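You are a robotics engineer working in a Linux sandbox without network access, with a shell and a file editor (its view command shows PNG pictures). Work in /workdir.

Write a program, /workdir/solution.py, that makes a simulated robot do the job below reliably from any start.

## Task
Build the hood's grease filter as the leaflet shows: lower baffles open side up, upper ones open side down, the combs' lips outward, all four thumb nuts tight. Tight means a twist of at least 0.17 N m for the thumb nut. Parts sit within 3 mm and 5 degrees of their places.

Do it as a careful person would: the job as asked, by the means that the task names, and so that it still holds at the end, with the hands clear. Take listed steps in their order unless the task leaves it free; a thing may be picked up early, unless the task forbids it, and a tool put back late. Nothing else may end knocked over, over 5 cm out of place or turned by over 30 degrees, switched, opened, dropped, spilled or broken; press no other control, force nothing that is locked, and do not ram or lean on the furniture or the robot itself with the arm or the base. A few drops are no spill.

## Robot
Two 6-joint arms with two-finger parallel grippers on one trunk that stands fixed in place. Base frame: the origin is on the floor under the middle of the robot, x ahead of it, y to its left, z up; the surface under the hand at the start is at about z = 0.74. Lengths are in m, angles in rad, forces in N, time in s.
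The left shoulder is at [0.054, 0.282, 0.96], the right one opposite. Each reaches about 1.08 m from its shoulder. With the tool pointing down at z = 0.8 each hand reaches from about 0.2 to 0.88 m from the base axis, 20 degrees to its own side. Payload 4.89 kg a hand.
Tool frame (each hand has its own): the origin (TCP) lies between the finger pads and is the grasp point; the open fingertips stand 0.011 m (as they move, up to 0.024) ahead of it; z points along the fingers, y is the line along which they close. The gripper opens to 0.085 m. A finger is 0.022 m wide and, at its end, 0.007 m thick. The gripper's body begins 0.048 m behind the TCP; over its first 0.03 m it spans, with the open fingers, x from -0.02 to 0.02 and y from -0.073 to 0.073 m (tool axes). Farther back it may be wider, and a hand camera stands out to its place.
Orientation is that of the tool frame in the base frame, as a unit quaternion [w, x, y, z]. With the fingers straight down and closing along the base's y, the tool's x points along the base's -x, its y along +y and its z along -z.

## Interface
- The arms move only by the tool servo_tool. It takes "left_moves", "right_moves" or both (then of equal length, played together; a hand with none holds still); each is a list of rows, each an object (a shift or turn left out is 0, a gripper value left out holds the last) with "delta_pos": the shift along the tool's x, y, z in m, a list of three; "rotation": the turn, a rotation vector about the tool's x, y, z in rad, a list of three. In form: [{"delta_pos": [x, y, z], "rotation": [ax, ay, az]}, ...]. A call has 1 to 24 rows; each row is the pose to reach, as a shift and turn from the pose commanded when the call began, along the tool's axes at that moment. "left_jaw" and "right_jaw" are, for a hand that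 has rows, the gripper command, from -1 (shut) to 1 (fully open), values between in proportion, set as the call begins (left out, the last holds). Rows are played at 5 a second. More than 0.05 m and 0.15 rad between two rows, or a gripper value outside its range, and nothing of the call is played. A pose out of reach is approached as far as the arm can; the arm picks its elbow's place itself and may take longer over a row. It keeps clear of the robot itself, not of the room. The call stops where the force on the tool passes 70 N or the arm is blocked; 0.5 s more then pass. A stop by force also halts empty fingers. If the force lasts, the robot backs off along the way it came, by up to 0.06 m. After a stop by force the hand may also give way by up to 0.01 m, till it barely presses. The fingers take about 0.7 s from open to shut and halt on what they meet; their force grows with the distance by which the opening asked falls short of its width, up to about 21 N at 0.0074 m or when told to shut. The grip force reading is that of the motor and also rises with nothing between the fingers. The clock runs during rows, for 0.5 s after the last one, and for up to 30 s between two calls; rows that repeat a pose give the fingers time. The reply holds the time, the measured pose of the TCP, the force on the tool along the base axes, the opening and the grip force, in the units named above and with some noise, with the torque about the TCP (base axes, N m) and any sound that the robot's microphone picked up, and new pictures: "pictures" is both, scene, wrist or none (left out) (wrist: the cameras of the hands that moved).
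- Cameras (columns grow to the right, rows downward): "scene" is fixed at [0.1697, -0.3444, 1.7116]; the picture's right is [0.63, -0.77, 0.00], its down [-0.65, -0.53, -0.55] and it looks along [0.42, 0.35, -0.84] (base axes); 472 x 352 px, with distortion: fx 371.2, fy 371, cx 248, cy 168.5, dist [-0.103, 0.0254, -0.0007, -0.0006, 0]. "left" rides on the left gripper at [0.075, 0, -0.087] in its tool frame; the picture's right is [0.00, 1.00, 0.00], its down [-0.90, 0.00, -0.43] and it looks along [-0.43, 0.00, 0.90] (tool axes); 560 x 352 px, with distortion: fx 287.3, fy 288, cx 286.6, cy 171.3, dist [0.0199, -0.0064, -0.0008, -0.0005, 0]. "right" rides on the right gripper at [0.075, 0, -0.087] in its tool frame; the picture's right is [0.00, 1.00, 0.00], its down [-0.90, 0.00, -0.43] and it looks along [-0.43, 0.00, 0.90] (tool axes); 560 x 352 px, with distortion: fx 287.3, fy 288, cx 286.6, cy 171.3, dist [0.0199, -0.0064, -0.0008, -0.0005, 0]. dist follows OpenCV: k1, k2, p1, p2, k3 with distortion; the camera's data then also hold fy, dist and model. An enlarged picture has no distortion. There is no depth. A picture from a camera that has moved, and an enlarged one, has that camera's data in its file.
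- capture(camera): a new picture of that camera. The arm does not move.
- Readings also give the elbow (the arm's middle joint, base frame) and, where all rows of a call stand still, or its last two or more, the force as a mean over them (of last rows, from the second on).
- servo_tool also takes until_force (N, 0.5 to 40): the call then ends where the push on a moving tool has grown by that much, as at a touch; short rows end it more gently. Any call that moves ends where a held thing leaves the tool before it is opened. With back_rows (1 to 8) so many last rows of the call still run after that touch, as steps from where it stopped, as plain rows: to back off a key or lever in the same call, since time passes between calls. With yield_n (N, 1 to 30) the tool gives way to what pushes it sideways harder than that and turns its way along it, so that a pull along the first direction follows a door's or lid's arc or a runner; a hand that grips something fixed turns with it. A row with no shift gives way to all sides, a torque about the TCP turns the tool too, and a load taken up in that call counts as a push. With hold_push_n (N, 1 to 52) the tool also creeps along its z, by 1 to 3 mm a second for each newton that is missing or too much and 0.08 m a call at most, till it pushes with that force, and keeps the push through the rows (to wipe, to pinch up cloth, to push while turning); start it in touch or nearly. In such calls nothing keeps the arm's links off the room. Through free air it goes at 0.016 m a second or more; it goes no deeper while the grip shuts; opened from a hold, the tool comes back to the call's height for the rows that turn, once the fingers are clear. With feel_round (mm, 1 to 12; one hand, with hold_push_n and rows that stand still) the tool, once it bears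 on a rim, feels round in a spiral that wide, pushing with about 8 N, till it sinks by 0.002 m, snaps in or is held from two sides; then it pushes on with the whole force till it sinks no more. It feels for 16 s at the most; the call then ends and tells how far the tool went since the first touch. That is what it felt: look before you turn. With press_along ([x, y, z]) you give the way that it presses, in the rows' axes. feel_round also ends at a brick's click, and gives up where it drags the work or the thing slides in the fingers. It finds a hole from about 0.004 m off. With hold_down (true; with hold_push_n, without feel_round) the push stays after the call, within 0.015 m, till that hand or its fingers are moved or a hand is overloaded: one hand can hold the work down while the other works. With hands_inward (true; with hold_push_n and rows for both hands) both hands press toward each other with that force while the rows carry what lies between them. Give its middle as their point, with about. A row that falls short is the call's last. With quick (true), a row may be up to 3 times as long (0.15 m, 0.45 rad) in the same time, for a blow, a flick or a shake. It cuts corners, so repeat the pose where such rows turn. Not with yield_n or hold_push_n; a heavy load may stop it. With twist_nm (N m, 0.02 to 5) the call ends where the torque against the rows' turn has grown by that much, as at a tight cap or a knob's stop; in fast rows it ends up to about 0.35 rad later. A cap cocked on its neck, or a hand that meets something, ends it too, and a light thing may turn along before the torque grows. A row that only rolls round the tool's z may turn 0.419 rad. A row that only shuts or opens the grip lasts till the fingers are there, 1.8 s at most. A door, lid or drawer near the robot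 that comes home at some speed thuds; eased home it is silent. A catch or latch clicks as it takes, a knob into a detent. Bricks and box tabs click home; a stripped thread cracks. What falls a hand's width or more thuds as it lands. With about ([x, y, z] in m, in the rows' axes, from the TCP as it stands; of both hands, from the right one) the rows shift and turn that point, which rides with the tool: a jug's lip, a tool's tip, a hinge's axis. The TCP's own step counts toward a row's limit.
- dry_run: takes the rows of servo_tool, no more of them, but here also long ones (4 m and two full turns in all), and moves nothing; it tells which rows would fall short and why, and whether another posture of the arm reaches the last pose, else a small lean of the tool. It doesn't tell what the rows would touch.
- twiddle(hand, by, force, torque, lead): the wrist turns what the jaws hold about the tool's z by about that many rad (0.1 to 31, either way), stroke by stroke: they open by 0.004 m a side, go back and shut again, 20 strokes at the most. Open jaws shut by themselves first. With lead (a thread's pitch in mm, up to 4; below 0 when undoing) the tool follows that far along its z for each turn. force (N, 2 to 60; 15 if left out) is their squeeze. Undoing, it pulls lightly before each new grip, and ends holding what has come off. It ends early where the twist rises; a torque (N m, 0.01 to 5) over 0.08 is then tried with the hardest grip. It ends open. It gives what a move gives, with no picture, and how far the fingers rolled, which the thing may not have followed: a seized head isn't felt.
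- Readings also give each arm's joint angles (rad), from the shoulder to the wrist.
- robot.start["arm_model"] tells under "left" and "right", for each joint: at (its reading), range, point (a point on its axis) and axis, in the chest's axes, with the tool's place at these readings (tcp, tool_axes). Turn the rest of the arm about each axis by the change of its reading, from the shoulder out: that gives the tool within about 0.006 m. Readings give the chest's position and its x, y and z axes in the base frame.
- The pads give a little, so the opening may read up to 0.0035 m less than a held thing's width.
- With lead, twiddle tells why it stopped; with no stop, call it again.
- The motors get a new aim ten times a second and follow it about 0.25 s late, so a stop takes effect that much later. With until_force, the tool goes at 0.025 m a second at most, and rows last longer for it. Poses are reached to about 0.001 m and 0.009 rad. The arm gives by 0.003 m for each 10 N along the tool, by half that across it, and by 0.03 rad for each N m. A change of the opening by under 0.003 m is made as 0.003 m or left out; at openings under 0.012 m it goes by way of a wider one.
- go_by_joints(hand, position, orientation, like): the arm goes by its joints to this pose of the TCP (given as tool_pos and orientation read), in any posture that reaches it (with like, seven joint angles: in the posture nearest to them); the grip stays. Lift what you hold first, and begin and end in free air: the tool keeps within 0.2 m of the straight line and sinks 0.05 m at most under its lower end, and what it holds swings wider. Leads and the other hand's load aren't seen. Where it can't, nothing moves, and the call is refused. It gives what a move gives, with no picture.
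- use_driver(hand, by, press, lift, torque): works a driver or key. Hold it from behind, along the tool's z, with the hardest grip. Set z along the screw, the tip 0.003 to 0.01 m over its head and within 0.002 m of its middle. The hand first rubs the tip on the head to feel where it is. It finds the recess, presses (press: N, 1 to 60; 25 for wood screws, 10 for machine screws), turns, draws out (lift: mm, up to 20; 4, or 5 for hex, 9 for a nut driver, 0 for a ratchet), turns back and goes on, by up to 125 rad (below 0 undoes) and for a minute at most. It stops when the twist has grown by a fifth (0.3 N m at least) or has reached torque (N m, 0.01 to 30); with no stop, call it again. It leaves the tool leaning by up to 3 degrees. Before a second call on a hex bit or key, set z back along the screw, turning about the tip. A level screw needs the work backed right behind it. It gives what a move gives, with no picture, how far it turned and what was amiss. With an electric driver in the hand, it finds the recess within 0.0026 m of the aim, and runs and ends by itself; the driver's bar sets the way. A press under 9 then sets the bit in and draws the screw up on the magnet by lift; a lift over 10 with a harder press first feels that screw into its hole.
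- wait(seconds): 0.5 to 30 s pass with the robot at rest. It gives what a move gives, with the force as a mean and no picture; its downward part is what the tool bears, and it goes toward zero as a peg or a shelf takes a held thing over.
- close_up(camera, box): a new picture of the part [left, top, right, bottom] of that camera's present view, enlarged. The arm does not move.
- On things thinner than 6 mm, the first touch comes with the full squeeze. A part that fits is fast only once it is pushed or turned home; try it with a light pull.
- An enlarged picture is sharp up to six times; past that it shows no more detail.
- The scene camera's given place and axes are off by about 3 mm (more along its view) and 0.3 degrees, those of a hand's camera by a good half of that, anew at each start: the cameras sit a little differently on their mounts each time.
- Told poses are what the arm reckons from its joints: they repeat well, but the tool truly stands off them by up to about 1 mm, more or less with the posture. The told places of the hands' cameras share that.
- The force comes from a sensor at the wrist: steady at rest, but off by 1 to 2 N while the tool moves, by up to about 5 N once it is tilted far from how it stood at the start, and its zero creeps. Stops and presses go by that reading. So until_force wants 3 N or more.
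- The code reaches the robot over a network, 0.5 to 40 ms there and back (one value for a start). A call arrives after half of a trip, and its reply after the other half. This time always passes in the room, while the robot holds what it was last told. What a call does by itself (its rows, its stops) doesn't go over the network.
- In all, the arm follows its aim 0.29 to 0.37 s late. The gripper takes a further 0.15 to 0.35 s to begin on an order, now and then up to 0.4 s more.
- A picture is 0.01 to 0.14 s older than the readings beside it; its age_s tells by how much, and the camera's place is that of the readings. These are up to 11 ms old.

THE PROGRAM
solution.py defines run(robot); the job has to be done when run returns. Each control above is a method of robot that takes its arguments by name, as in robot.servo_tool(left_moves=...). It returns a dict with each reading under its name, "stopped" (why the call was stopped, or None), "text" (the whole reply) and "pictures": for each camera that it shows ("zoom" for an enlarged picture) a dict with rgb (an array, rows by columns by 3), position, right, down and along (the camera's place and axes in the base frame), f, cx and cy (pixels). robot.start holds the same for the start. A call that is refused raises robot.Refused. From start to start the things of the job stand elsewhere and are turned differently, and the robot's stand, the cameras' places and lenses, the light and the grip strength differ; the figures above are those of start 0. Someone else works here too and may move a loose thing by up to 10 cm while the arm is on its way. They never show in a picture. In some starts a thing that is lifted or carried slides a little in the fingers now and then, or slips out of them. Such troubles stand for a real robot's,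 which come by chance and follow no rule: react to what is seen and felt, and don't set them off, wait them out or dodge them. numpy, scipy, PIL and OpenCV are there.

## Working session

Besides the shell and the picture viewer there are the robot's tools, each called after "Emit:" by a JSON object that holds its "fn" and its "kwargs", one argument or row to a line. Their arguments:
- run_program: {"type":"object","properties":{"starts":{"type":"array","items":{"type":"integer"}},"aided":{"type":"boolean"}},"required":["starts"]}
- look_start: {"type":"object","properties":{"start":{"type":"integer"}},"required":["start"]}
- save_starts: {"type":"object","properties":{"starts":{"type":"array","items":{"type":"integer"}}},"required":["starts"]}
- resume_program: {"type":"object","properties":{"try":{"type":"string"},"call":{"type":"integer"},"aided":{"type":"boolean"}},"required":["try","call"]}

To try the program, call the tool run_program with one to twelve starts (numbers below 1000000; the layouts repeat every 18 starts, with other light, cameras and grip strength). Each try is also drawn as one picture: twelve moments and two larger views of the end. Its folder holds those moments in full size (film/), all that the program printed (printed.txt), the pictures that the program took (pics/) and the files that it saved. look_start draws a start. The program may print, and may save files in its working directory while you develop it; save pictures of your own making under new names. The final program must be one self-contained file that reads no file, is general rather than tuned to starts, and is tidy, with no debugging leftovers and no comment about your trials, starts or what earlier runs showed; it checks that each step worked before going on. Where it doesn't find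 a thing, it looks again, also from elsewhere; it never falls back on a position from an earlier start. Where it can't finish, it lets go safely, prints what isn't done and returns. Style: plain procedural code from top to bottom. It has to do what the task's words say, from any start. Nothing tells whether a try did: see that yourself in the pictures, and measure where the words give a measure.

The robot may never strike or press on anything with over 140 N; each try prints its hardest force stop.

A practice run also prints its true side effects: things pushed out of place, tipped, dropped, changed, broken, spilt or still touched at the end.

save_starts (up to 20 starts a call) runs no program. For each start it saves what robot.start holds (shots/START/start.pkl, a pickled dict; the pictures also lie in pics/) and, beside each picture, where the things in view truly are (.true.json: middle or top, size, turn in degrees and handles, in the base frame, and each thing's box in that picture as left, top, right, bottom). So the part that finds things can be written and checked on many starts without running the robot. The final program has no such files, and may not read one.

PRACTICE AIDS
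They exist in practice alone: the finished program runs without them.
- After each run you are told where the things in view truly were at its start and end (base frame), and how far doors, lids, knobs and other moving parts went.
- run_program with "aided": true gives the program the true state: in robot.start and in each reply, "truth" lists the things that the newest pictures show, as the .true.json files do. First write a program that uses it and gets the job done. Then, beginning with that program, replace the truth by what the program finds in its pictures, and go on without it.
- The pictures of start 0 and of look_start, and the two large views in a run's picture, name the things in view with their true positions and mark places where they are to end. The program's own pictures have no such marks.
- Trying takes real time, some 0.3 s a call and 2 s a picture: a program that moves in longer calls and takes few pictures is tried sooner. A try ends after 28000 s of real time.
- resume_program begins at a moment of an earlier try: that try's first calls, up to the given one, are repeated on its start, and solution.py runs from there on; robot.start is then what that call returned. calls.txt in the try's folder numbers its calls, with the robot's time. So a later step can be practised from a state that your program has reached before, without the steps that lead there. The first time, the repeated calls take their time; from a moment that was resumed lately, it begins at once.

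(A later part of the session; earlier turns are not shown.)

```bash
cd /workdir; ls; wc -l src/*.py; cat src/a_shapes.py src/b_vision.py
```

```text
cfg.py
dev.py
dev_v1.py
devlib.py
dims.py
dims2.py
ed.py
ex1.py
ex2.py
ex3.py
ex4.py
ex5.py
ex6.py
ex7.py
ex8.py
frame0.pkl
inj.py
lay.py
lg.sh
lib.py
meas.py
mk.sh
mont.py
o1.txt
o2.txt
o_017_start1.pkl
o_017_start8.pkl
pics
pm.py
res.py
resume_state.txt
runs
shots
solution.py
src
src_v1
start0
sv.py
t_asm.py
t_baf.py
t_col.py
t_fall.py
t_find.py
t_fit.py
t_nut.py
t_plan.py
t_show.py
t_spot.py
t_strange.py
t_survey.py
t_tab.py
vis0.py
  189 src/a_shapes.py
  177 src/b_vision.py
  206 src/c_fit.py
  149 src/d_move.py
  194 src/e_find.py
  445 src/f_job.py
 1360 total
"""Build the grease filter: lower baffles, combs, upper baffles, rails, handles, thumb nuts.

Parts are spotted by colour in the hand cameras and then located by fitting their edges.
Poses are 4x4 matrices. A part's x runs along its length and its z up from its underside.
Shapes are written in mm; everything else is in m, rad and N.
"""
import re

import cv2
import numpy as np
from numpy.linalg import inv, norm
from scipy.spatial import ConvexHull, cKDTree
from scipy.spatial.transform import Rotation

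TABLE = 0.74
HANDS = ("left", "right")


class Trouble(Exception):
    """A step did not work; the text says what was seen or felt."""


# ---------------------------------------------------------------- poses

def rigid(rotation, position):
    pose = np.eye(4)
    pose[:3, :3], pose[:3, 3] = rotation, position
    return pose


def shift(x=0.0, y=0.0, z=0.0, roll=0.0, pitch=0.0, yaw=0.0):
    return rigid(Rotation.from_euler("xyz", [roll, pitch, yaw]).as_matrix(), [x, y, z])


def apply(pose, points):
    return np.asarray(points) @ pose[:3, :3].T + pose[:3, 3]


def as_vector(pose):
    return np.r_[pose[:3, 3], Rotation.from_matrix(pose[:3, :3]).as_rotvec()]


def as_pose(vector):
    return rigid(Rotation.from_rotvec(vector[3:]).as_matrix(), vector[:3])


def heading(pose):
    return np.arctan2(pose[1, 0], pose[0, 0])


def angles(pose):
    return Rotation.from_matrix(pose[:3, :3]).as_euler("xyz")


def level(pose):
    return shift(*pose[:3, 3], yaw=heading(pose))


def raised(pose, by):
    return shift(z=by) @ pose


def upright(pose):
    return pose[2, 2] > 0.95


# The tool pointing down, with its camera on the -x side. Poses of a hand are given without it.
DOWN = shift(pitch=np.pi)
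HALF_TURN = shift(yaw=np.pi)


def tip_depth(opening):
    """How far the fingertips stand ahead of the TCP; the fingers swing on parallel links."""
    return np.sqrt(0.0575 ** 2 - (opening / 2 - 0.0055) ** 2) - 0.033


# ---------------------------------------------------------------- shapes

def prism(outline, low, high, axis):
    return np.array([np.insert(np.array(outline, float), axis, end, axis=1) for end in (low, high)]) / 1000


def box(x0, x1, y0, y1, z0, z1):
    return prism([(x0, y0), (x1, y0), (x1, y1), (x0, y1)], z0, z1, 2)


def tooth(x, y0, y1, foot, top):
    return prism([(x - 7, foot), (x + 7, foot), (x + 7, top - 4.5), (x + 4.3, top), (x - 4.3, top),
                  (x - 7, top - 4.5)], y0, y1, 1)


def mirrored(solids, axis):
    return solids + [solid * np.where(np.arange(3) == axis, -1, 1) for solid in solids]


def column(x, y, radius, low, high):
    turn = np.arange(6) * np.pi / 3
    return prism(np.c_[x + radius * np.cos(turn), y + radius * np.sin(turn)], low, high, 2)


def faces_of(solids):
    """Each convex solid as eight planes; a point is inside where it lies behind all of them."""
    faces = np.tile([0.0, 0.0, 0.0, -1.0], (len(solids), 8, 1))
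    for planes, solid in zip(faces, solids):
        found = np.unique(ConvexHull(solid.reshape(-1, 3)).equations.round(6), axis=0)
        planes[:len(found)] = found
    return faces


def heights_over(faces, points):
    return points @ faces[..., :3].transpose(0, 2, 1) + faces[:, None, :, 3]


def shape_of(solids, rings=(), posts=()):
    """Points along the edges of the solids, round level rings, and up the outlines of round posts."""
    points, ways = [np.zeros((0, 3))], [np.zeros((0, 3))]
    for low, high in solids:
        for i in range(len(low)):
            for a, b in ((low[i], low[i - 1]), (high[i], high[i - 1]), (low[i], high[i])):
                length = norm(b - a)
                count = int(length / (0.0019 if length < 0.04 else 0.005))
                points.append(a + np.outer((np.arange(count) + 0.5) / max(count, 1), b - a))
                ways.append(np.tile((b - a) / length, (count, 1)))
    points, ways = np.vstack(points), np.vstack(ways)
    faces = faces_of(list(solids) + [column(*post) for post in posts])
    across = np.cross(ways, [0.31, 0.53, 0.79])
    across /= norm(across, axis=1)[:, None]
    buried = np.zeros(len(points), int)
    for turn in np.arange(16) * np.pi / 8:
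        near = points + 0.0002 * (np.cos(turn) * across + np.sin(turn) * np.cross(ways, across))
        buried += (heights_over(faces, near) < 0).all(2).any(0)
    true_edge = (buried != 8) & (buried != 16)
    rows = [np.c_[points, ways, np.zeros(len(points))][true_edge]]
    for x, y, radius, z in rings:
        turn = np.linspace(0, 2 * np.pi, 24 if radius < 6 else 45, endpoint=False)
        rows.append([((x + radius * np.cos(t)) / 1000, (y + radius * np.sin(t)) / 1000, z / 1000,
                      -np.sin(t), np.cos(t), 0, 0) for t in turn])
    for x, y, radius, low, high in posts:
        rows.append([(x / 1000, y / 1000, z / 1000, 0, 0, 1, side * radius / 1000)
                     for z in np.arange(low + 1, high, 2) for side in (-1, 1)])
    rows = np.vstack(rows)
    return {"points": rows[:, :3], "ways": rows[:, 3:6], "bulge": rows[:, 6], "faces": faces}


STUDS = [(122, 78), (-122, -78), (122, -78), (-122, 78)]
FRAME_SIDE = ([box(-136, 136, 66.3, 89, 0, 2.5),
               prism([(89, 0), (92.5, 0), (92.5, 17.8), (90.7, 17.8), (89, 12.5)], -136, 136, 0)]
              + [tooth(x, 72, 89, 2.5, 11) for x in range(-115, 116, 46)]
              + mirrored([box(116, 133, 68, 89, 2.5, 18.5)], 0))
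FRAME_END = [box(110, 133, -66.3, 66.3, 0, 2.5), box(133, 136, -89, 89, 0, 17)]
BAFFLE_WALLS = mirrored([box(-88, 88, 13.5, 15, 0, 16)], 1)
SHAPES = {
    "frame": shape_of(mirrored(FRAME_SIDE, 1) + mirrored(FRAME_END, 0),
                      [(x, y, 2.05, 61) for x, y in STUDS], [(x, y, 3, 18.5, 59) for x, y in STUDS]),
    "lower baffle": shape_of([box(-88, 88, -13.5, 13.5, 0, 1.5)] + BAFFLE_WALLS),
    "upper baffle": shape_of([box(-88, 88, -13.5, 13.5, 14.5, 16)] + BAFFLE_WALLS),
    "comb": shape_of([box(-133, 133, -11, 11, 0, 4),
                      prism([(11, 0), (14.6, 0), (14.6, 14.8), (12.8, 14.8), (11, 9)], -133, 133, 0)]
                     + [tooth(x, -11, 11, 4, 12.2) for x in range(-92, 93, 46)]
                     + mirrored([box(107.3, 115, -11, 11, 4, 20), box(129.2, 133, -11, 11, 4, 20)], 0),
                     [(x, 0, 4, 4) for x in (-122, 122)]),
    "rail": shape_of([box(-134, 134, -11, 11, 0, 8)], [(x, 0, 4, 8) for x in (-122, 122)]),
    "handle": shape_of([box(-89, 89, -11, 11, 0, 3.8),
                        prism([(-7, 26), (7, 26), (7, 36.2), (5.2, 38), (-5.2, 38), (-7, 36.2)], -39.5, 39.5, 0)],
                       [(x, 0, 4, 3.8) for x in (-78, 78)], [(x, 0, 4, 3.8, 26) for x in (-28, 28)]),
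    "nut": shape_of([], [(0, 0, 3.1, 16), (0, 0, 11.85, 16), (0, 0, 11.85, 5), (0, 0, 7, 0), (0, 0, 3.1, 0)],
                    [(0, 0, 12.05, 5, 16), (0, 0, 7, 0, 5)]),
}
# The two kinds of baffle are the same part; this turns the one into the other.
FLIP = shift(z=0.016, roll=np.pi)


def joined(things):
    """One shape for several things, each given as its kind and pose."""
    return {"points": np.vstack([apply(pose, SHAPES[kind]["points"]) for kind, pose in things]),
            "ways": np.vstack([SHAPES[kind]["ways"] @ pose[:3, :3].T for kind, pose in things]),
            "bulge": np.concatenate([SHAPES[kind]["bulge"] for kind, _ in things]),
            "faces": np.vstack([SHAPES[kind]["faces"] @ inv(pose) for kind, pose in things])}


def gripper_faces(opening):
    """A hull of the gripper in the tool's frame: fingertips, fingers, their links and the body."""
    w, tip = opening * 500, tip_depth(opening) * 1000
    finger = [box(-11.5, 11.5, w, w + 7.5, tip - 30, tip + 0.5), box(-11.5, 11.5, w, w + 12, tip - 30, tip - 5),
              box(-14, 14, w, w + 19, tip - 45, tip - 17), box(-21, 21, w, w + 35, -50, tip - 36)]
    return faces_of(mirrored(finger, 1) + [box(-22, 22, -75, 75, -80, -47)])


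WRIST_FACES = faces_of([box(20, 105, -30, 30, -125, -68), box(-45, 45, -45, 45, -250, -78)])


# ---------------------------------------------------------------- pictures

def view_of(picture, mount, hand_pose, opening):
    axes = Rotation.from_matrix(np.c_[picture["right"], picture["down"], picture["along"]]).as_matrix()
    rgb = picture["rgb"].astype(np.float32)
    tone = cv2.GaussianBlur(np.sqrt(rgb * 255), (0, 0), 0.7)
    faint = max(2.5, 2.2 * float(np.median(norm(np.diff(tone, axis=1), axis=2))))
    dx, dy = (cv2.Sobel(tone, cv2.CV_32F, *order) / 8 for order in ((1, 0), (0, 1)))
    xx, xy, yy = (dx * dx).sum(2), (dx * dy).sum(2), (dy * dy).sum(2)
    normal = np.arctan2(2 * xy, xx - yy) / 2
    strength = np.sqrt((xx + yy + np.hypot(xx - yy, 2 * xy)) / 2)
    slopes = [(16 * strength * part(normal)).astype(np.int16) for part in (np.cos, np.sin)]
    return {"camera": rigid(axes, picture["position"]) @ mount, "dist": picture.get("dist", [0] * 5),
            "focal": np.array([picture["f"], picture.get("fy", picture["f"])]),
            "centre": np.array([picture["cx"], picture["cy"]]),
            "rgb": rgb, "tone": tone, "faint": faint, "normal": normal,
            "edges": cv2.Canny(*slopes, 16 * faint, 24 * faint, L2gradient=True) > 0, "distances": None,
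            "hand": hand_pose, "gripper": gripper_faces(opening), "holds": []}


def pixels(view, points, pose=np.eye(4)):
    """Where the points of a thing at this pose lie in the picture."""
    points = apply(inv(view["camera"]) @ pose, points)
    depth = np.maximum(points[..., 2], 0.001)
    x, y = points[..., 0] / depth, points[..., 1] / depth
    k1, k2, p1, p2 = view["dist"][:4]
    r = np.minimum(x * x + y * y, 2.5)
    gain = 1 + k1 * r + k2 * r * r
    bent = x * gain + 2 * p1 * x * y + p2 * (r + 2 * x * x), y * gain + p1 * (r + 2 * y * y) + 2 * p2 * x * y
    return np.stack(bent, -1) * view["focal"] + view["centre"]


def sample(image, where, method=cv2.INTER_LINEAR):
    where = where.astype(np.float32)
    return cv2.remap(image, where[..., 0], where[..., 1], method, borderMode=cv2.BORDER_REPLICATE)


def hidden(faces, pose, points, eye, margin):
    """Which points the solids at this pose, grown by the margin, hide from the eye."""
    back = inv(pose)
    near = heights_over(faces, apply(back, points)) - margin
    far = heights_over(faces, apply(back, eye[None])) - margin
    with np.errstate(divide="ignore", invalid="ignore"):
        crossing = near / (near - far)
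    enter = np.where((near > 0) & (far <= 0), crossing, 0).max(2)
    leave = np.where((near <= 0) & (far > 0), crossing, 1).min(2)
    return ((enter < leave) & ~((near > 0) & (far > 0)).any(2)).any(0)


def in_sight(view, points):
    where = pixels(view, points)
    inside = ((where > 4) & (where < np.array(view["rgb"].shape[1::-1]) - 5)).all(1)
    inside[inside] = ~hidden(view["gripper"], view["hand"] @ DOWN, points[inside], view["camera"][:3, 3], 0.001)
    return inside


# ---------------------------------------------------------------- spotting by colour

GRID = 0.002
# For each kind: its colour, the height at which that shows, and the half length and width of the patch.
PATCHES = {
    "frame": ("grey", 0.010, 0.136, 0.0925),
    "lower baffle": ("metal", 0.016, 0.088, 0.015),
    "upper baffle": ("metal", 0.020, 0.088, 0.015),
    "comb": ("black", 0.027, 0.133, 0.013),
    "rail": ("metal", 0.023, 0.134, 0.011),
    "handle": ("red", 0.041, 0.040, 0.008),
    "nut": ("brass", 0.021, 0.012, 0.012),
}


def ramp(value, zero, one):
    return np.clip((value - zero) / (one - zero), 0, 1)


def colour_map(view, colour):
    """How much each pixel has this colour, judged against the wood of the bench in the same picture."""
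    red, green, blue = np.moveaxis(np.log(cv2.GaussianBlur(view["rgb"], (0, 0), 0.8) + 12), 2, 0)
    lit = green >= np.median(green) - 0.3
    wood = lit & (red - blue >= np.percentile((red - blue)[lit], 35))
    redder, yellower, lighter = (tint - np.percentile(tint[wood], 35) for tint in (red - green, green - blue, green))
    glare = ramp(lighter, 0.15, 0.3) * ramp(yellower, 0.1, 0.02)
    metal = np.maximum(ramp(redder + yellower, -0.08, -0.18) * ramp(lighter, -0.8, -0.45), glare)
    black = ramp(redder + yellower, 0.1, -0.1) * ramp(lighter, -0.25, -0.5)
    brass = ramp(yellower + 1.2 * np.maximum(lighter, 0), 0.25, 0.45) * ramp(redder, 0.45, 0.3)
    return {"metal": metal, "black": black, "grey": np.maximum(metal, black), "brass": np.maximum(brass, 0.6 * glare),
            "red": ramp(redder, 0.25, 0.5) * ramp(yellower, 0.2, 0.05)}[colour]


def plan_view(views, images, height, middle, size, unseen=0.4):
    """The views' images as seen from straight above at this height over the bench, and the place of each cell."""
    steps = (np.arange(size) - (size - 1) / 2) * GRID
    cells = np.stack(np.broadcast_arrays(middle[0] + steps[None], middle[1] + steps[:, None], TABLE + height), -1)
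    total, weights = np.zeros((2, size, size), np.float32)
    for view, image in zip(views, images):
        coarse = cells[1::3, 1::3]
        seen = in_sight(view, coarse.reshape(-1, 3)).reshape(coarse.shape[:2]).astype(np.float32)
        seen = cv2.resize(cv2.erode(seen, np.ones((3, 3))), (size, size))
        ray = cells - view["camera"][:3, 3]
        weight = seen * (ray[..., 2] / norm(ray, axis=2)) ** 12
        total += weight * sample(image, pixels(view, cells))
        weights += weight
    return np.where(weights > 1e-6, total / (weights + 1e-9), unseen).astype(np.float32), cells


def patch_mean(image, x, y, half_x, half_y):
    """At each cell, the image's mean over a rectangle whose middle lies at (x, y) from that cell."""
    mean = cv2.blur(image, (2 * round(half_x / GRID) + 1, 2 * round(half_y / GRID) + 1))
    return np.roll(mean, (-round(y / GRID), -round(x / GRID)), (0, 1))


def colour_score(image, kind):
    """High where a patch of the kind's size has its colour and the ground round it has not."""
    _, _, length, width = PATCHES[kind]
    if kind == "frame":
        bands = [patch_mean(image, 0, s * (width - 0.012), length, 0.010) for s in (-1, 1)]
        bands += [patch_mean(image, s * (length - 0.012), 0, 0.010, width) for s in (-1, 1)]
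    else:
        bands = [patch_mean(image, s * length * 2 / 3, 0, length / 3 - 0.001, width - 0.002) for s in (-1, 0, 1)]
    sides = [patch_mean(image, 0, s * (width + 0.005), length, 0.003) for s in (-1, 1)]
    ends = [patch_mean(image, s * (length + 0.007), 0, 0.005, width) for s in (-1, 1)]
    return (np.min(bands, 0) + np.mean(bands, 0)) / 2 - 0.4 * sum(sides) - 0.3 * sum(ends)


def line_score(image, kind):
    """High where lines of the kind's length run within its width."""
    _, _, length, width = PATCHES[kind]
    lines = patch_mean(image, 0, 0, length, 0) ** 2
    return np.sqrt(np.abs(patch_mean(lines, 0, 0, 0, width + 0.002) + patch_mean(lines, 0, 0, 0, width + 0.008)))


def covers(kind, pose, points, margin):
    """Which points lie over or under the thing, or within the margin of it."""
    half = np.abs(SHAPES[kind]["points"][:, :2]).max(0)
    return (np.abs(apply(inv(level(pose)), points)[..., :2]) < half + margin).all(-1)


def best_patches(image, cells, score_of, kind, radius, count, taken=()):
    """Up to count scores and rough poses within the radius, best first; the taken places are passed over."""
    size = len(image)
    best, best_turn = np.full((size, size), -1.0, np.float32), np.zeros((size, size))
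    for degrees in range(0, 1 if kind == "nut" else 180, 3):
        turn = cv2.getRotationMatrix2D(((size - 1) / 2, (size - 1) / 2), degrees, 1)
        score = score_of(cv2.warpAffine(image, turn, (size, size)), kind).astype(np.float32)
        score = cv2.warpAffine(score, turn, (size, size), flags=cv2.INTER_LINEAR | cv2.WARP_INVERSE_MAP)
        best_turn[score > best] = np.radians(degrees)
        best = np.maximum(best, score)
    best[norm(cells - cells.mean((0, 1)), axis=2) > radius] = -1
    for other, pose in taken:
        best[covers(other, pose, cells, 0.005)] = -1
    found = []
    while len(found) < count and best.max() > 0.2:
        cell = np.unravel_index(best.argmax(), best.shape)
        pose = shift(*cells[cell], yaw=best_turn[cell])
        found.append((float(best[cell]), pose))
        best[covers(kind, pose, cells, 0.01)] = -1
    return found


def spot(views, kind, middle, radius, count, taken=()):
    """Patches of the kind's colour and size on the bench."""
    colour, height, length, _ = PATCHES[kind]
    size = 6 * int((radius + length + 0.03) / GRID / 3)
    image, cells = plan_view(views, [colour_map(view, colour) for view in views], height, middle, size)
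    return best_patches(image, cells, colour_score, kind, radius, count, taken)


def spot_edges(views, kind, middle, radius):
    """Bundles of edges in the kind's colour, on the bench or on top of other things."""
    colour, _, length, _ = PATCHES[kind]
    size = 6 * int((radius + length + 0.03) / GRID / 3)
    images = [5 * cv2.blur(view["edges"] * cv2.dilate(colour_map(view, colour), np.ones((5, 5))), (5, 5))
              for view in views]
    return [patch for height in (0.012, 0.028, 0.044, 0.06)
            for patch in best_patches(*plan_view(views, images, height, middle, size, 0), line_score, kind, radius, 2)]
```

```bash
cd /workdir; cat src/c_fit.py src/d_move.py
```

```text
# ---------------------------------------------------------------- fitting edges

DIRECTIONS = 12


def edge_distances(view, where, normals):
    """For points in the picture, the distance to the nearest edge that runs their way."""
    if view["distances"] is None:
        others = [~view["edges"] | (np.cos(2 * (view["normal"] - normal)) < 0.83)
                  for normal in np.arange(DIRECTIONS) * np.pi / DIRECTIONS]
        view["distances"] = np.array([cv2.distanceTransform(other.astype(np.uint8), cv2.DIST_L2, 3).clip(0, 250)
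                                      for other in others], np.float16)
    way = np.rint(np.arctan2(normals[:, 1], normals[:, 0]) * DIRECTIONS / np.pi).astype(int) % DIRECTIONS
    cells = np.rint(where).astype(int).clip(0, np.array(view["edges"].shape[::-1]) - 1)
    return view["distances"][way, cells[..., 1], cells[..., 0]].astype(np.float32)


def outline(view, shape, pose, others=()):
    """The points of a shape that show in the view, in its own frame, and the edges' normals in the picture."""
    eye = view["camera"][:3, 3]
    own_eye = apply(inv(pose), eye)
    aside = np.cross(shape["ways"], own_eye - shape["points"])
    points = shape["points"] + shape["bulge"][:, None] * aside / norm(aside, axis=1)[:, None]
    seen = np.flatnonzero(in_sight(view, apply(pose, points)))
    seen = seen[~hidden(shape["faces"], np.eye(4), points[seen], own_eye, -0.0001)]
    for other, other_pose in [*others, *view["holds"]]:
        seen = seen[~hidden(SHAPES[other]["faces"], other_pose, apply(pose, points[seen]), eye, 0.001)]
    points, ways = points[seen], shape["ways"][seen]
    along = pixels(view, points + 0.0001 * ways, pose) - pixels(view, points, pose)
    length = norm(along, axis=1)
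    broadside = length * norm(points - own_eye, axis=1) > 0.00003 * view["focal"][0]
    return points[broadside], (along[:, ::-1] * (-1, 1) / (length[:, None] + 1e-9))[broadside]


def outlines_in(views, shape, pose, others=()):
    outlines = [(view, *outline(view, shape, pose, others)) for view in views]
    return [entry for entry in outlines if len(entry[1]) > 10]


def unexplained(view, things):
    """The view less the edges that these things account for."""
    edges = view["edges"].copy()
    for _, points, normals in outlines_in([view], joined(things), np.eye(4)):
        cells, where = np.argwhere(edges)[:, ::-1], pixels(view, points)
        apart, nearest = cKDTree(where).query(cells, 10)
        across = np.abs(((cells[:, None] - where[nearest]) * normals[nearest]).sum(2))
        turn = np.arctan2(normals[:, 1], normals[:, 0])[nearest] - view["normal"][edges][:, None]
        edges[view["edges"]] = ~((apart < 6) & (across < 2) & (np.cos(2 * turn) > 0.6)).any(1)
    return dict(view, edges=edges, distances=None)


def edge_share(views, shape, pose):
    """The share of the shape's edges that lie on those left in the views."""
    hits = [edge_distances(view, pixels(view, points, pose), normals) < 1.5
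            for view, points, normals in outlines_in(views, shape, pose)]
    return np.concatenate(hits).mean() if hits else 0.0


def edge_offsets(view, where, normals, reach):
    """How far along its normal the picture's edge lies from each point, and how clear that edge is."""
    steps = np.arange(-reach - 1.5, reach + 1.51, 0.5)
    lines = where[:, None] + steps[:, None] * normals[:, None]
    along = (normals[:, ::-1] * (-1, 1))[:, None]
    profile = sum(sample(view["tone"], lines + side * along, cv2.INTER_CUBIC) for side in (-1, 0, 1)) / 3
    slope = norm(profile[:, 2:] - profile[:, :-2], axis=2)
    before, here, after = slope[:, :-2], slope[:, 1:-1], slope[:, 2:]
    peaks = (here > before) & (here >= after) & (here > view["faint"])
    merit = peaks * np.sqrt(np.minimum(here, 40)) * np.exp(-0.5 * (steps[2:-2] / (0.6 * reach)) ** 2)
    best = np.arange(len(where)), merit.argmax(1)
    offsets = steps[2:-2][best[1]] + 0.25 * (before - after)[best] / ((before - 2 * here + after)[best] - 1e-6)
    return np.where(peaks[best], offsets, reach), peaks[best] * np.minimum(here[best] / (4 * view["faint"]), 1)


def refine(views, shape, pose, guess, spread, others=(), mount_spread=()):
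    """Pull the shape onto the edges near it; the guess and its spread hold what the edges leave open.

    Returns the pose, the share of its edges that the pictures bear out, and a correction of the camera's mount.
    """
    spread = np.r_[spread, mount_spread]
    state = np.r_[as_vector(inv(guess) @ pose), np.zeros(len(mount_spread))]

    def poses_of(state):
        return guess @ as_pose(state[:6]), as_pose(state[6:]) if mount_spread else np.eye(4)

    def project(view, points, state):
        pose, mount = poses_of(state)
        return pixels(dict(view, camera=view["camera"] @ mount), points, pose)

    support = 0.0
    for reach in ((6, 5, 4, 3) if mount_spread else ()) + (3, 2, 2, 1.5):
        if reach >= 3:
            outlines = outlines_in(views, shape, poses_of(state)[0], others)
        if not outlines:
            return pose, 0.0, np.eye(4)
        slopes, offsets, weights = [], [], []
        for view, points, normals in outlines:
            where = project(view, points, state)
            offset, clear = edge_offsets(view, where, normals, reach)
            slopes.append(np.transpose([((project(view, points, state + step) - where) * normals).sum(1) / 1e-5
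                                        for step in np.eye(len(state)) * 1e-5]) * spread)
            offsets.append(offset)
            weights.append(clear)
        slopes, offsets, weights = np.vstack(slopes), np.concatenate(offsets), np.concatenate(weights)
        change = np.zeros(len(state))
        for _ in range(4):
            trust = weights / (1 + ((offsets - slopes @ change) / (0.3 * reach)) ** 2)
            change = np.linalg.solve(slopes.T * trust @ slopes + np.eye(len(state)),
                                     slopes.T @ (trust * offsets) - state / spread)
        state = state + change * spread
        support = float(np.mean(np.sqrt(weights) * np.exp(-0.5 * ((offsets - slopes @ change) / 0.7) ** 2)))
    pose, mount = poses_of(state)
    return pose, support, mount


def locate(views, shape, guess, spread, others=()):
    """Search round the guess for the pose whose edges lie best on the pictures'; returns it and its support."""
    random = np.random.default_rng(0)
    spread = np.array(spread)
    outlines = outlines_in(views, shape, guess, others)
    if not outlines:
        return guess, 0.0
    thinning = 1 + sum(len(points) for _, points, _ in outlines) // 350
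    tries = random.normal(size=(1200, 6)) * np.linspace(0, 1.2, 1200)[:, None]
    for width in (4, 3, 2.4, 1.9, 1.5, 1.2, 1.0):
        steps = tries * spread
        turns = Rotation.from_rotvec(steps[:, 3:]).as_matrix()
        distances = []
        for view, points, normals in outlines:
            moved = points[::thinning] @ turns.transpose(0, 2, 1) + steps[:, None, :3]
            distances.append(edge_distances(view, pixels(view, moved, guess), normals[::thinning]))
        merit = (1 / (1 + (np.hstack(distances) / width) ** 2)).mean(1) - 0.002 * (tries ** 2).sum(1)
        best = tries[np.argsort(-merit)[:40]]
        a, b, c = best[random.integers(40, size=(3, 400))]
        tries = np.vstack([best, a + 0.3 * (b - c) + random.normal(size=(400, 6)) * 0.02 * width ** 2])
    return refine(views, shape, guess @ as_pose(best[0] * spread), guess, spread, others)[:2]


# How far a guess may be off: along x, y and z, then about them.
LYING = (0.004, 0.004, 0.005, 0.04, 0.04, 0.03)
FALLEN = (0.008, 0.006, 0.007, 0.2, 0.1, 0.1)
ROLLED = (0.004, 0.004, 0.004, 0.1, 0.1, 0.001)
SLID = (0.004, 0.004, 0.0015, 0.001, 0.001, 0.015)
GRIPPED = (0.004, 0.0005, 0.002, 0.008, 0.04, 0.004)
SEATED = (0.001, 0.001, 0.001, 0.01, 0.01, 0.01)
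# The height of each kind's middle over its underside; of a handle, that of its red bar.
MIDDLES = {"lower baffle": 0.008, "upper baffle": 0.008, "comb": 0.007, "rail": 0.004, "handle": 0.032, "nut": 0.0105}


def middle_of(kind, pose):
    return pose @ shift(z=MIDDLES[kind])


def streaks(view, middle):
    """The clearest lengthwise edge within a baffle's outline: its back has none, its inside has."""
    x, y = np.meshgrid(np.linspace(-0.08, 0.08, 40), np.linspace(-0.0115, 0.0115, 13))
    points = apply(middle, np.dstack([x, y, np.full_like(x, 0.008)]))
    tone = sample(view["tone"], pixels(view, points))
    return np.median(norm(np.diff(tone, axis=0), axis=2) * in_sight(view, points[6]), axis=1).max()


def edge_length(view, shape, pose):
    """How much of the shape's edges shows, counting those that fall on each other once."""
    points, normals = outline(view, shape, pose)
    where = pixels(view, points, pose)
    apart = where[:, None] - where
    return (1 / ((np.abs((apart * normals).sum(2)) < 1) & (norm(apart, axis=2) < 9)).sum(0)).sum()


def best_fit(views, shape, fits):
    """Of several fits, the one that explains most."""
    return max(fits, key=lambda fit: (fit[1] - 0.4) * (
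        sum(edge_length(view, shape, fit[0]) for view in views) if fit[1] > 0.4 else 1))


def fit_turned(views, kind, middle, turns, spread):
    """The best fit of a part whose middle lies about here and that is turned in one of these ways."""
    down = shift(z=-MIDDLES[kind])
    return best_fit(views, SHAPES[kind], [locate(views, SHAPES[kind], middle @ turn @ down, spread) for turn in turns])


def fit_lying(views, kind, guess):
    """Fit a part that lies about level. A baffle may prove to lie the other way up."""
    middle = middle_of(kind, guess)
    if kind == "nut":
        return fit_fallen(views, kind, guess)
    middle = shift(*middle[:3, 3], 0, *angles(middle)[1:])
    turns = [np.eye(4), shift(y=0.0036, yaw=np.pi)] if kind == "comb" else [np.eye(4)]
    if "baffle" in kind:
        back = fit_turned(views, "upper baffle", middle, turns, LYING)[0]
        is_open = max(streaks(view, middle_of(kind, back)) for view in views) > 8
        roll = 0 if is_open == (kind == "lower baffle") else np.pi
        turns = [shift(roll=roll + lean) for lean in (0, -0.4, 0.4)]
    return fit_turned(views, kind, middle, turns, LYING)


def fit_fallen(views, kind, guess):
    """Fit a part that may lie in any way."""
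    middle = middle_of(kind, guess)
    if kind == "nut":
        leans = [(0, 0), (np.pi, 0)] + [(tilt, turn * np.pi / 4) for tilt in (0.76, np.pi / 2) for turn in range(8)]
        return fit_turned(views, kind, shift(*middle[:3, 3]), [shift(pitch=p, yaw=y) for p, y in leans], ROLLED)
    rolls = np.arange(-1, 3 if kind == "rail" else 7) * np.pi / 4
    turns = [shift(roll=roll, yaw=yaw) for roll in rolls for yaw in ((0, np.pi) if kind == "comb" else (0,))]
    return fit_turned(views, kind, shift(*middle[:3, 3], 0, *angles(middle)[1:]), turns, FALLEN)


# ---------------------------------------------------------------- moving

WIDE = 0.085
REACH = 0.89
WRIST_TURN = 2.2


def noted(job, reply):
    job["now"].update(reply)
    return reply


def hand_pose(job, hand):
    w, x, y, z = job["now"][hand + "_orientation"]
    return rigid(Rotation.from_quat([x, y, z, w]).as_matrix(), job["now"][hand + "_tool_pos"]) @ DOWN


def opening(job, hand):
    return job["now"][hand + "_grip_width"]


def other_hand(hand):
    return HANDS[hand == "left"]


def side_of(hand):
    return 1 if hand == "left" else -1


def stretch(job, hand, pose):
    """How far the pose lies from the arm's upright axis."""
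    return norm(pose[:2, 3] - job["bases"][hand])


def drawn_in(job, hand, pose, limit):
    """The pose, moved toward the arm's base as far as it lies beyond the limit."""
    distance = stretch(job, hand, pose)
    return shift(*(job["bases"][hand] - pose[:2, 3]) * max(0, 1 - limit / distance)) @ pose


def released(job, hand):
    """Note that the hand no longer holds its part, and where that was last; returns its kind."""
    kind, held = job["held"].pop(hand)
    job["last"] = hand_pose(job, hand) @ held
    return kind


def play(job, hand, poses, gap=None, **options):
    """One call through these poses of the hand; returns why it stopped, if it did."""
    back = inv(hand_pose(job, hand) @ DOWN)
    steps = [as_vector(back @ pose @ DOWN).tolist() for pose in poses]
    options[hand + "_moves"] = [{"delta_pos": step[:3], "rotation": step[3:]} for step in steps]
    if gap is not None:
        options[hand + "_jaw"] = float(np.clip(2 * gap / WIDE - 1, -1, 1))
    stopped = noted(job, job["robot"].servo_tool(**options))["stopped"]
    if hand in job["held"] and gap is None and ("left the tool" in (stopped or "") or opening(job, hand) < 0.002):
        raise Trouble(f"the {released(job, hand)} slipped out of the {hand} hand")
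    return stopped


def line(start, end, step):
    """Poses from start to end. The wrist never turns through the backward heading, where its joint ends."""
    lean = inv(level(start)) @ start
    lean_change = as_vector(inv(lean) @ inv(level(end)) @ end)
    way, turn = end[:3, 3] - start[:3, 3], heading(end) - heading(start)
    count = max(1, int(np.ceil(max(norm(way) / step, (abs(turn) + norm(lean_change)) / 0.14))))
    return [shift(*(start[:3, 3] + part * way), yaw=heading(start) + part * turn) @ lean @ as_pose(part * lean_change)
            for part in np.arange(1, count + 1) / count]


def glide(job, hand, goals, step, gap=None, **options):
    """Move through the goals on straight lines and come to rest; returns why it stopped, if it did."""
    poses = [hand_pose(job, hand)]
    for goal in goals:
        poses += line(poses[-1], goal, step)
    for first in range(1, len(poses), 23):
        rows = poses[first:first + 23]
        stopped = play(job, hand, rows + rows[-1:], gap, **options)
        if stopped:
            return stopped
    return None


def move(job, hand, *goals, step=0.04, gap=None):
    stopped = glide(job, hand, goals, step, gap)
    if stopped:
        raise Trouble(f"the {hand} arm {stopped}")


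def lower(job, hand, goal, force=5, step=0.003):
    """Go to the goal or to a touch before it; returns how far above the goal the hand ended."""
    glide(job, hand, [goal], step, until_force=force)
    return hand_pose(job, hand)[2, 3] - goal[2, 3]


def rise(job, hand, by=0.05):
    move(job, hand, raised(hand_pose(job, hand), by), step=0.02)


def set_jaw(job, hand, gap):
    play(job, hand, [hand_pose(job, hand)] * 4, gap)


def settle_at(job, hand, goal):
    """Work off the arm's small stopping error."""
    for _ in range(4):
        error = as_vector(inv(hand_pose(job, hand)) @ goal)
        if norm(error[:2]) < 0.0003 and abs(error[2]) < 0.0007 and norm(error[3:]) < 0.003:
            break
        move(job, hand, goal)


def route(job, hand, goal):
    """Straight up till the fingers and what they hold clear the filter, across, and straight down to the goal."""
    start = hand_pose(job, hand)
    height = TABLE + 0.14
    if hand in job["held"]:
        kind, held = job["held"][hand]
        tallest = 0.085 if any(other == "handle" for other, _ in job["placed"]) else 0.061
        height = TABLE + tallest + 0.02 - apply(held, SHAPES[kind]["points"])[:, 2].min()
    if norm(goal[:2, 3] - start[:2, 3]) < 0.02 and abs(heading(goal) - heading(start)) < 0.1:
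        return [goal] if goal[2, 3] > start[2, 3] - 0.005 else [raised(goal, start[2, 3] - goal[2, 3]), goal]
    return [raised(start, max(0, height - start[2, 3])), raised(goal, max(0, height - goal[2, 3])), goal]


def park(job, hand):
    home = shift(0.42, 0.52 * side_of(hand), TABLE + 0.34)
    if norm(hand_pose(job, hand) - home) > 0.03:
        move(job, hand, *route(job, hand, home))


def travel(job, hand, goal, gap=None):
    park(job, other_hand(hand))
    move(job, hand, *route(job, hand, goal), gap=gap)


def take_view(job, hand):
    picture = job["robot"].capture(camera=hand)["pictures"][hand]
    return view_of(picture, job["mount"][hand], hand_pose(job, hand), opening(job, hand))


def view_from(job, hand, point, height, yaw=0.0, lean=0.0):
    """A picture from this height over the point, which then shows a little above the picture's middle."""
    camera = shift(*point, yaw=yaw) @ shift(-height * np.tan(0.24 - lean), 0, height, pitch=lean)
    pose = drawn_in(job, hand, camera @ shift(0.075, 0, -0.087), REACH - 0.03)
    travel(job, hand, raised(pose, max(0, TABLE + 0.12 - pose[2, 3])), WIDE)
    return take_view(job, hand)
```

```bash
cd /workdir; cat src/e_find.py
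```

```text
# ---------------------------------------------------------------- finding the things

# The leaflet's steps in their order, with each part's place in the frame.
PLACES = {
    "lower baffle": [shift(x, 0, 0.0025, yaw=np.pi / 2) for x in (-0.092, -0.046, 0, 0.046, 0.092)],
    "comb": [turn @ shift(0, 0.078, 0.0185) for turn in (np.eye(4), HALF_TURN)],
    "upper baffle": [shift(x, 0, 0.0225, yaw=np.pi / 2) for x in (-0.069, -0.023, 0.023, 0.069)],
    "rail": [shift(0, y, 0.0385) for y in (-0.078, 0.078)],
    "handle": [shift(x, 0, 0.0465, yaw=np.pi / 2) for x in (-0.122, 0.122)],
    "nut": [shift(x / 1000, y / 1000, 0.0503) for x, y in STUDS],
}
BENCH_MIDDLE, BENCH_RADIUS = np.array([0.62, 0.13]), 0.75
GOOD_FIT = 0.45


def assembly(job, frame=np.eye(4)):
    """The frame at this pose and the parts that are in it."""
    return [("frame", frame)] + [(kind, frame @ PLACES[kind][number]) for kind, number in job["placed"]]


def known(job):
    return assembly(job, job["frame"]) + job["loose"]


def free_places(job, kind):
    return [number for number in range(len(PLACES[kind])) if (kind, number) not in job["placed"]]


def missing(job, kind):
    return len(free_places(job, kind)) - sum(other == kind for other, _ in job["loose"])


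def nearer_hand(job, pose):
    return min(HANDS, key=lambda hand: stretch(job, hand, pose))


def crosswise(pose):
    """The hand's heading at which the thing lies across its camera's picture."""
    return np.arctan(np.tan(heading(pose) + np.pi / 2))


def wander(job):
    """A small shift of the viewpoints, a new one for each search."""
    job["searches"] += 1
    return 0.03 * np.array([np.cos(2.4 * job["searches"]), np.sin(2.4 * job["searches"])])


def survey(job):
    """Each hand's pictures of its half of the bench."""
    rows, (ahead, aside) = (0.46, 0.62, 0.78), wander(job)
    return {hand: [view_from(job, hand, (x + ahead, y + aside, TABLE), 0.42, lean=0.2)
                   for y, xs in ((outer, rows), (inner, rows[::-1])) for x in xs]
            for hand, outer, inner in (("right", -0.4, -0.1), ("left", 0.56, 0.2))}


def look_round(job, pose):
    """Three pictures of the surroundings of a place."""
    middle = pose[:2, 3] + wander(job) / 2
    return [view_from(job, nearer_hand(job, pose), (*(middle + offset), TABLE), 0.34, lean=0.2)
            for offset in ((-0.06, 0), (0.07, -0.08), (0.07, 0.08))]


def close_view(job, hand, kind, pose, lean):
    yaw = 0 if kind == "nut" else crosswise(pose)
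    return view_from(job, hand, middle_of(kind, pose)[:3, 3], 0.19, yaw, lean)


def best_views(views, kind, pose, count):
    """The views that show most of the thing, most nearly from above."""
    points = apply(pose, SHAPES[kind]["points"][::7])
    return sorted(views, key=lambda view: -in_sight(view, points).mean()
                  / norm(view["camera"][:3, 3] - pose[:3, 3]))[:count]


def fit_frame(job, views, guess, spread=SLID):
    """Fit the filter as a whole, then the frame alone, since its parts have some play."""
    things = assembly(job)
    pose, support = locate(views, joined(things), level(raised(guess, TABLE - guess[2, 3])), spread)
    parts = [(kind, pose @ place) for kind, place in things[1:]]
    return level(refine(views, SHAPES["frame"], pose, pose, [0.0005] * 5 + [0.003], parts)[0]), support


def see_frame(job, views):
    pose, support = fit_frame(job, views, job["frame"])
    if support < GOOD_FIT:
        raise Trouble("the frame does not show where it was")
    job["frame"] = pose


def find_frame(job, views):
    """Search the views for the frame; returns whether it was found. Its ends are alike and keep their names."""
    guesses = [pose if np.cos(heading(pose) - heading(job["frame"])) > 0 else pose @ HALF_TURN
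               for _, pose in spot(views, "frame", BENCH_MIDDLE, BENCH_RADIUS, 3)]
    fits = [fit_frame(job, best_views(views, "frame", guess, 2), guess, (0.005, 0.005, 0.002, 0.004, 0.004, 0.03))
            for guess in guesses + [job["frame"]]]
    pose, support = max(fits, key=lambda fit: fit[1])
    if support > GOOD_FIT:
        job["frame"] = pose
    return support > GOOD_FIT


def calibrate(job, hand, views):
    """Find how the hand's camera truly sits, from pictures of the frame taken from several sides."""
    point = drawn_in(job, hand, job["frame"], 0.78)[:3, 3]
    close = [view_from(job, hand, point, 0.26, yaw, lean) for yaw, lean in ((-1.5, 0), (0, -0.3), (0, 0.5), (1.5, 0))]
    guess = fit_frame(job, close, job["frame"])[0]
    guess[2, 3] = TABLE
    pose, support, mount = refine(views + close, SHAPES["frame"], guess, guess,
                                  (0.004, 0.004, 0.0003, 0.0005, 0.0005, 0.015), (), [0.002] * 3 + [0.004] * 3)
    if support < GOOD_FIT:
        raise Trouble(f"the {hand} camera's pictures of the frame do not agree")
    job["frame"], job["mount"][hand] = level(pose), job["mount"][hand] @ mount
    for view in views:
        view["camera"] = view["camera"] @ mount


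def take_stock(job, views, middle=BENCH_MIDDLE, radius=BENCH_RADIUS):
    """Add to the list of loose parts those that are missing from it and lie in the open in these views."""
    for kinds in (["comb"], ["handle"], ["rail"], ["lower baffle", "upper baffle"], ["nut"]):
        count, fits = sum(missing(job, kind) for kind in kinds), []
        for score, pose in spot(views, kinds[0], middle, radius, count + 4, known(job)) if count else []:
            pose[2, 3] = TABLE + (0.014 if kinds[0] in ("comb", "rail") else 0.006)
            pose, support = fit_lying(best_views(views, kinds[0], pose, 3), kinds[0], pose)
            fits.append((score + 2 * support, pose))
        for merit, pose in sorted(fits, key=lambda fit: -fit[0]):
            ways = [(kind, pose @ turn) for kind, turn in zip(kinds, (np.eye(4), FLIP)) if missing(job, kind)]
            if merit > 1.5 and ways and all(norm(pose[:2, 3] - point) > 0.01 for point in job["mirages"]):
                job["loose"].insert(0, max(ways, key=lambda way: way[1][2, 2]))


def bare_places(views):
    """Places on the bare bench between the arms that have room for any part, the handiest first."""
    middle = np.array([0.42, 0.03])
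    images = [np.max([colour_map(view, colour) for colour in ("grey", "red", "brass")], 0) for view in views]
    image, cells = plan_view(views, images, 0, middle, 360)
    clutter = patch_mean(cv2.erode(image, np.ones((5, 5))), 0, 0, 0.07, 0.17)
    cells = cells[90:270:10, 90:270:10].reshape(-1, 3)
    cost = clutter[90:270:10, 90:270:10].ravel() + 0.1 * norm(cells[:, :2] - middle, axis=1)
    return cells[np.argsort(cost)[:60]]


def get_bearings(job):
    views = survey(job)
    if not find_frame(job, views["left"] + views["right"]):
        raise Trouble("the frame was not found")
    for hand in HANDS:
        calibrate(job, hand, views[hand])
    take_stock(job, views["left"] + views["right"])
    job["bare"] = bare_places(views["left"] + views["right"])


def search_bench(job):
    views = sum(survey(job).values(), [])
    find_frame(job, views)
    job["loose"] = []
    take_stock(job, views)


def look_closely(job, kind, pose):
    """A fresh fit of a loose part from close by, or None if there is no such part."""
    hand = nearer_hand(job, pose)
    views = [unexplained(close_view(job, hand, kind, pose, lean), known(job)) for lean in (-0.4, 0)]
    fit = fit_lying(views, kind, pose)
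    if fit[1] < 0.6 or not upright(fit[0]):
        views.append(unexplained(close_view(job, hand, kind, pose, 0.6), known(job)))
        fallen = fit_fallen(views, kind, pose)
        fits = [fit_lying(views, kind, guess) for guess in (pose, fallen[0])]
        flat_baffle = "baffle" in kind and abs(fallen[0][2, 2]) > 0.88
        fit = best_fit(views, SHAPES[kind], fits if flat_baffle else fits + [fallen])
    return fit[0] if fit[1] > GOOD_FIT and edge_share(views, SHAPES[kind], fit[0]) > 0.3 else None


def search_near(job, kind, place, views):
    """Bring the list of loose parts near a place up to date, and look there for a fallen part of this kind."""
    loose, job["loose"] = job["loose"], []
    for other, pose in loose:
        support = 1
        if norm(pose[:2, 3] - place[:2, 3]) < 0.2:
            pose, support = locate(views, SHAPES[other], pose, LYING)
        if support > GOOD_FIT:
            job["loose"].append((other, pose))
    take_stock(job, views, place[:2, 3], 0.22)
    if missing(job, kind):
        views = [unexplained(view, known(job)) for view in views]
        fits = [fit_fallen(views, kind, pose @ shift(z=-MIDDLES[kind]))
                for _, pose in spot_edges(views, kind, place[:2, 3], 0.2)]
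        merits = [(support + edge_share(views, SHAPES[kind], pose), pose) for pose, support in fits]
        for merit, pose in sorted(merits, key=lambda entry: -entry[0])[:2]:
            pose = look_closely(job, kind, pose) if merit > 0.7 else None
            if pose is not None:
                job["loose"].insert(0, (kind, pose))
                return
```

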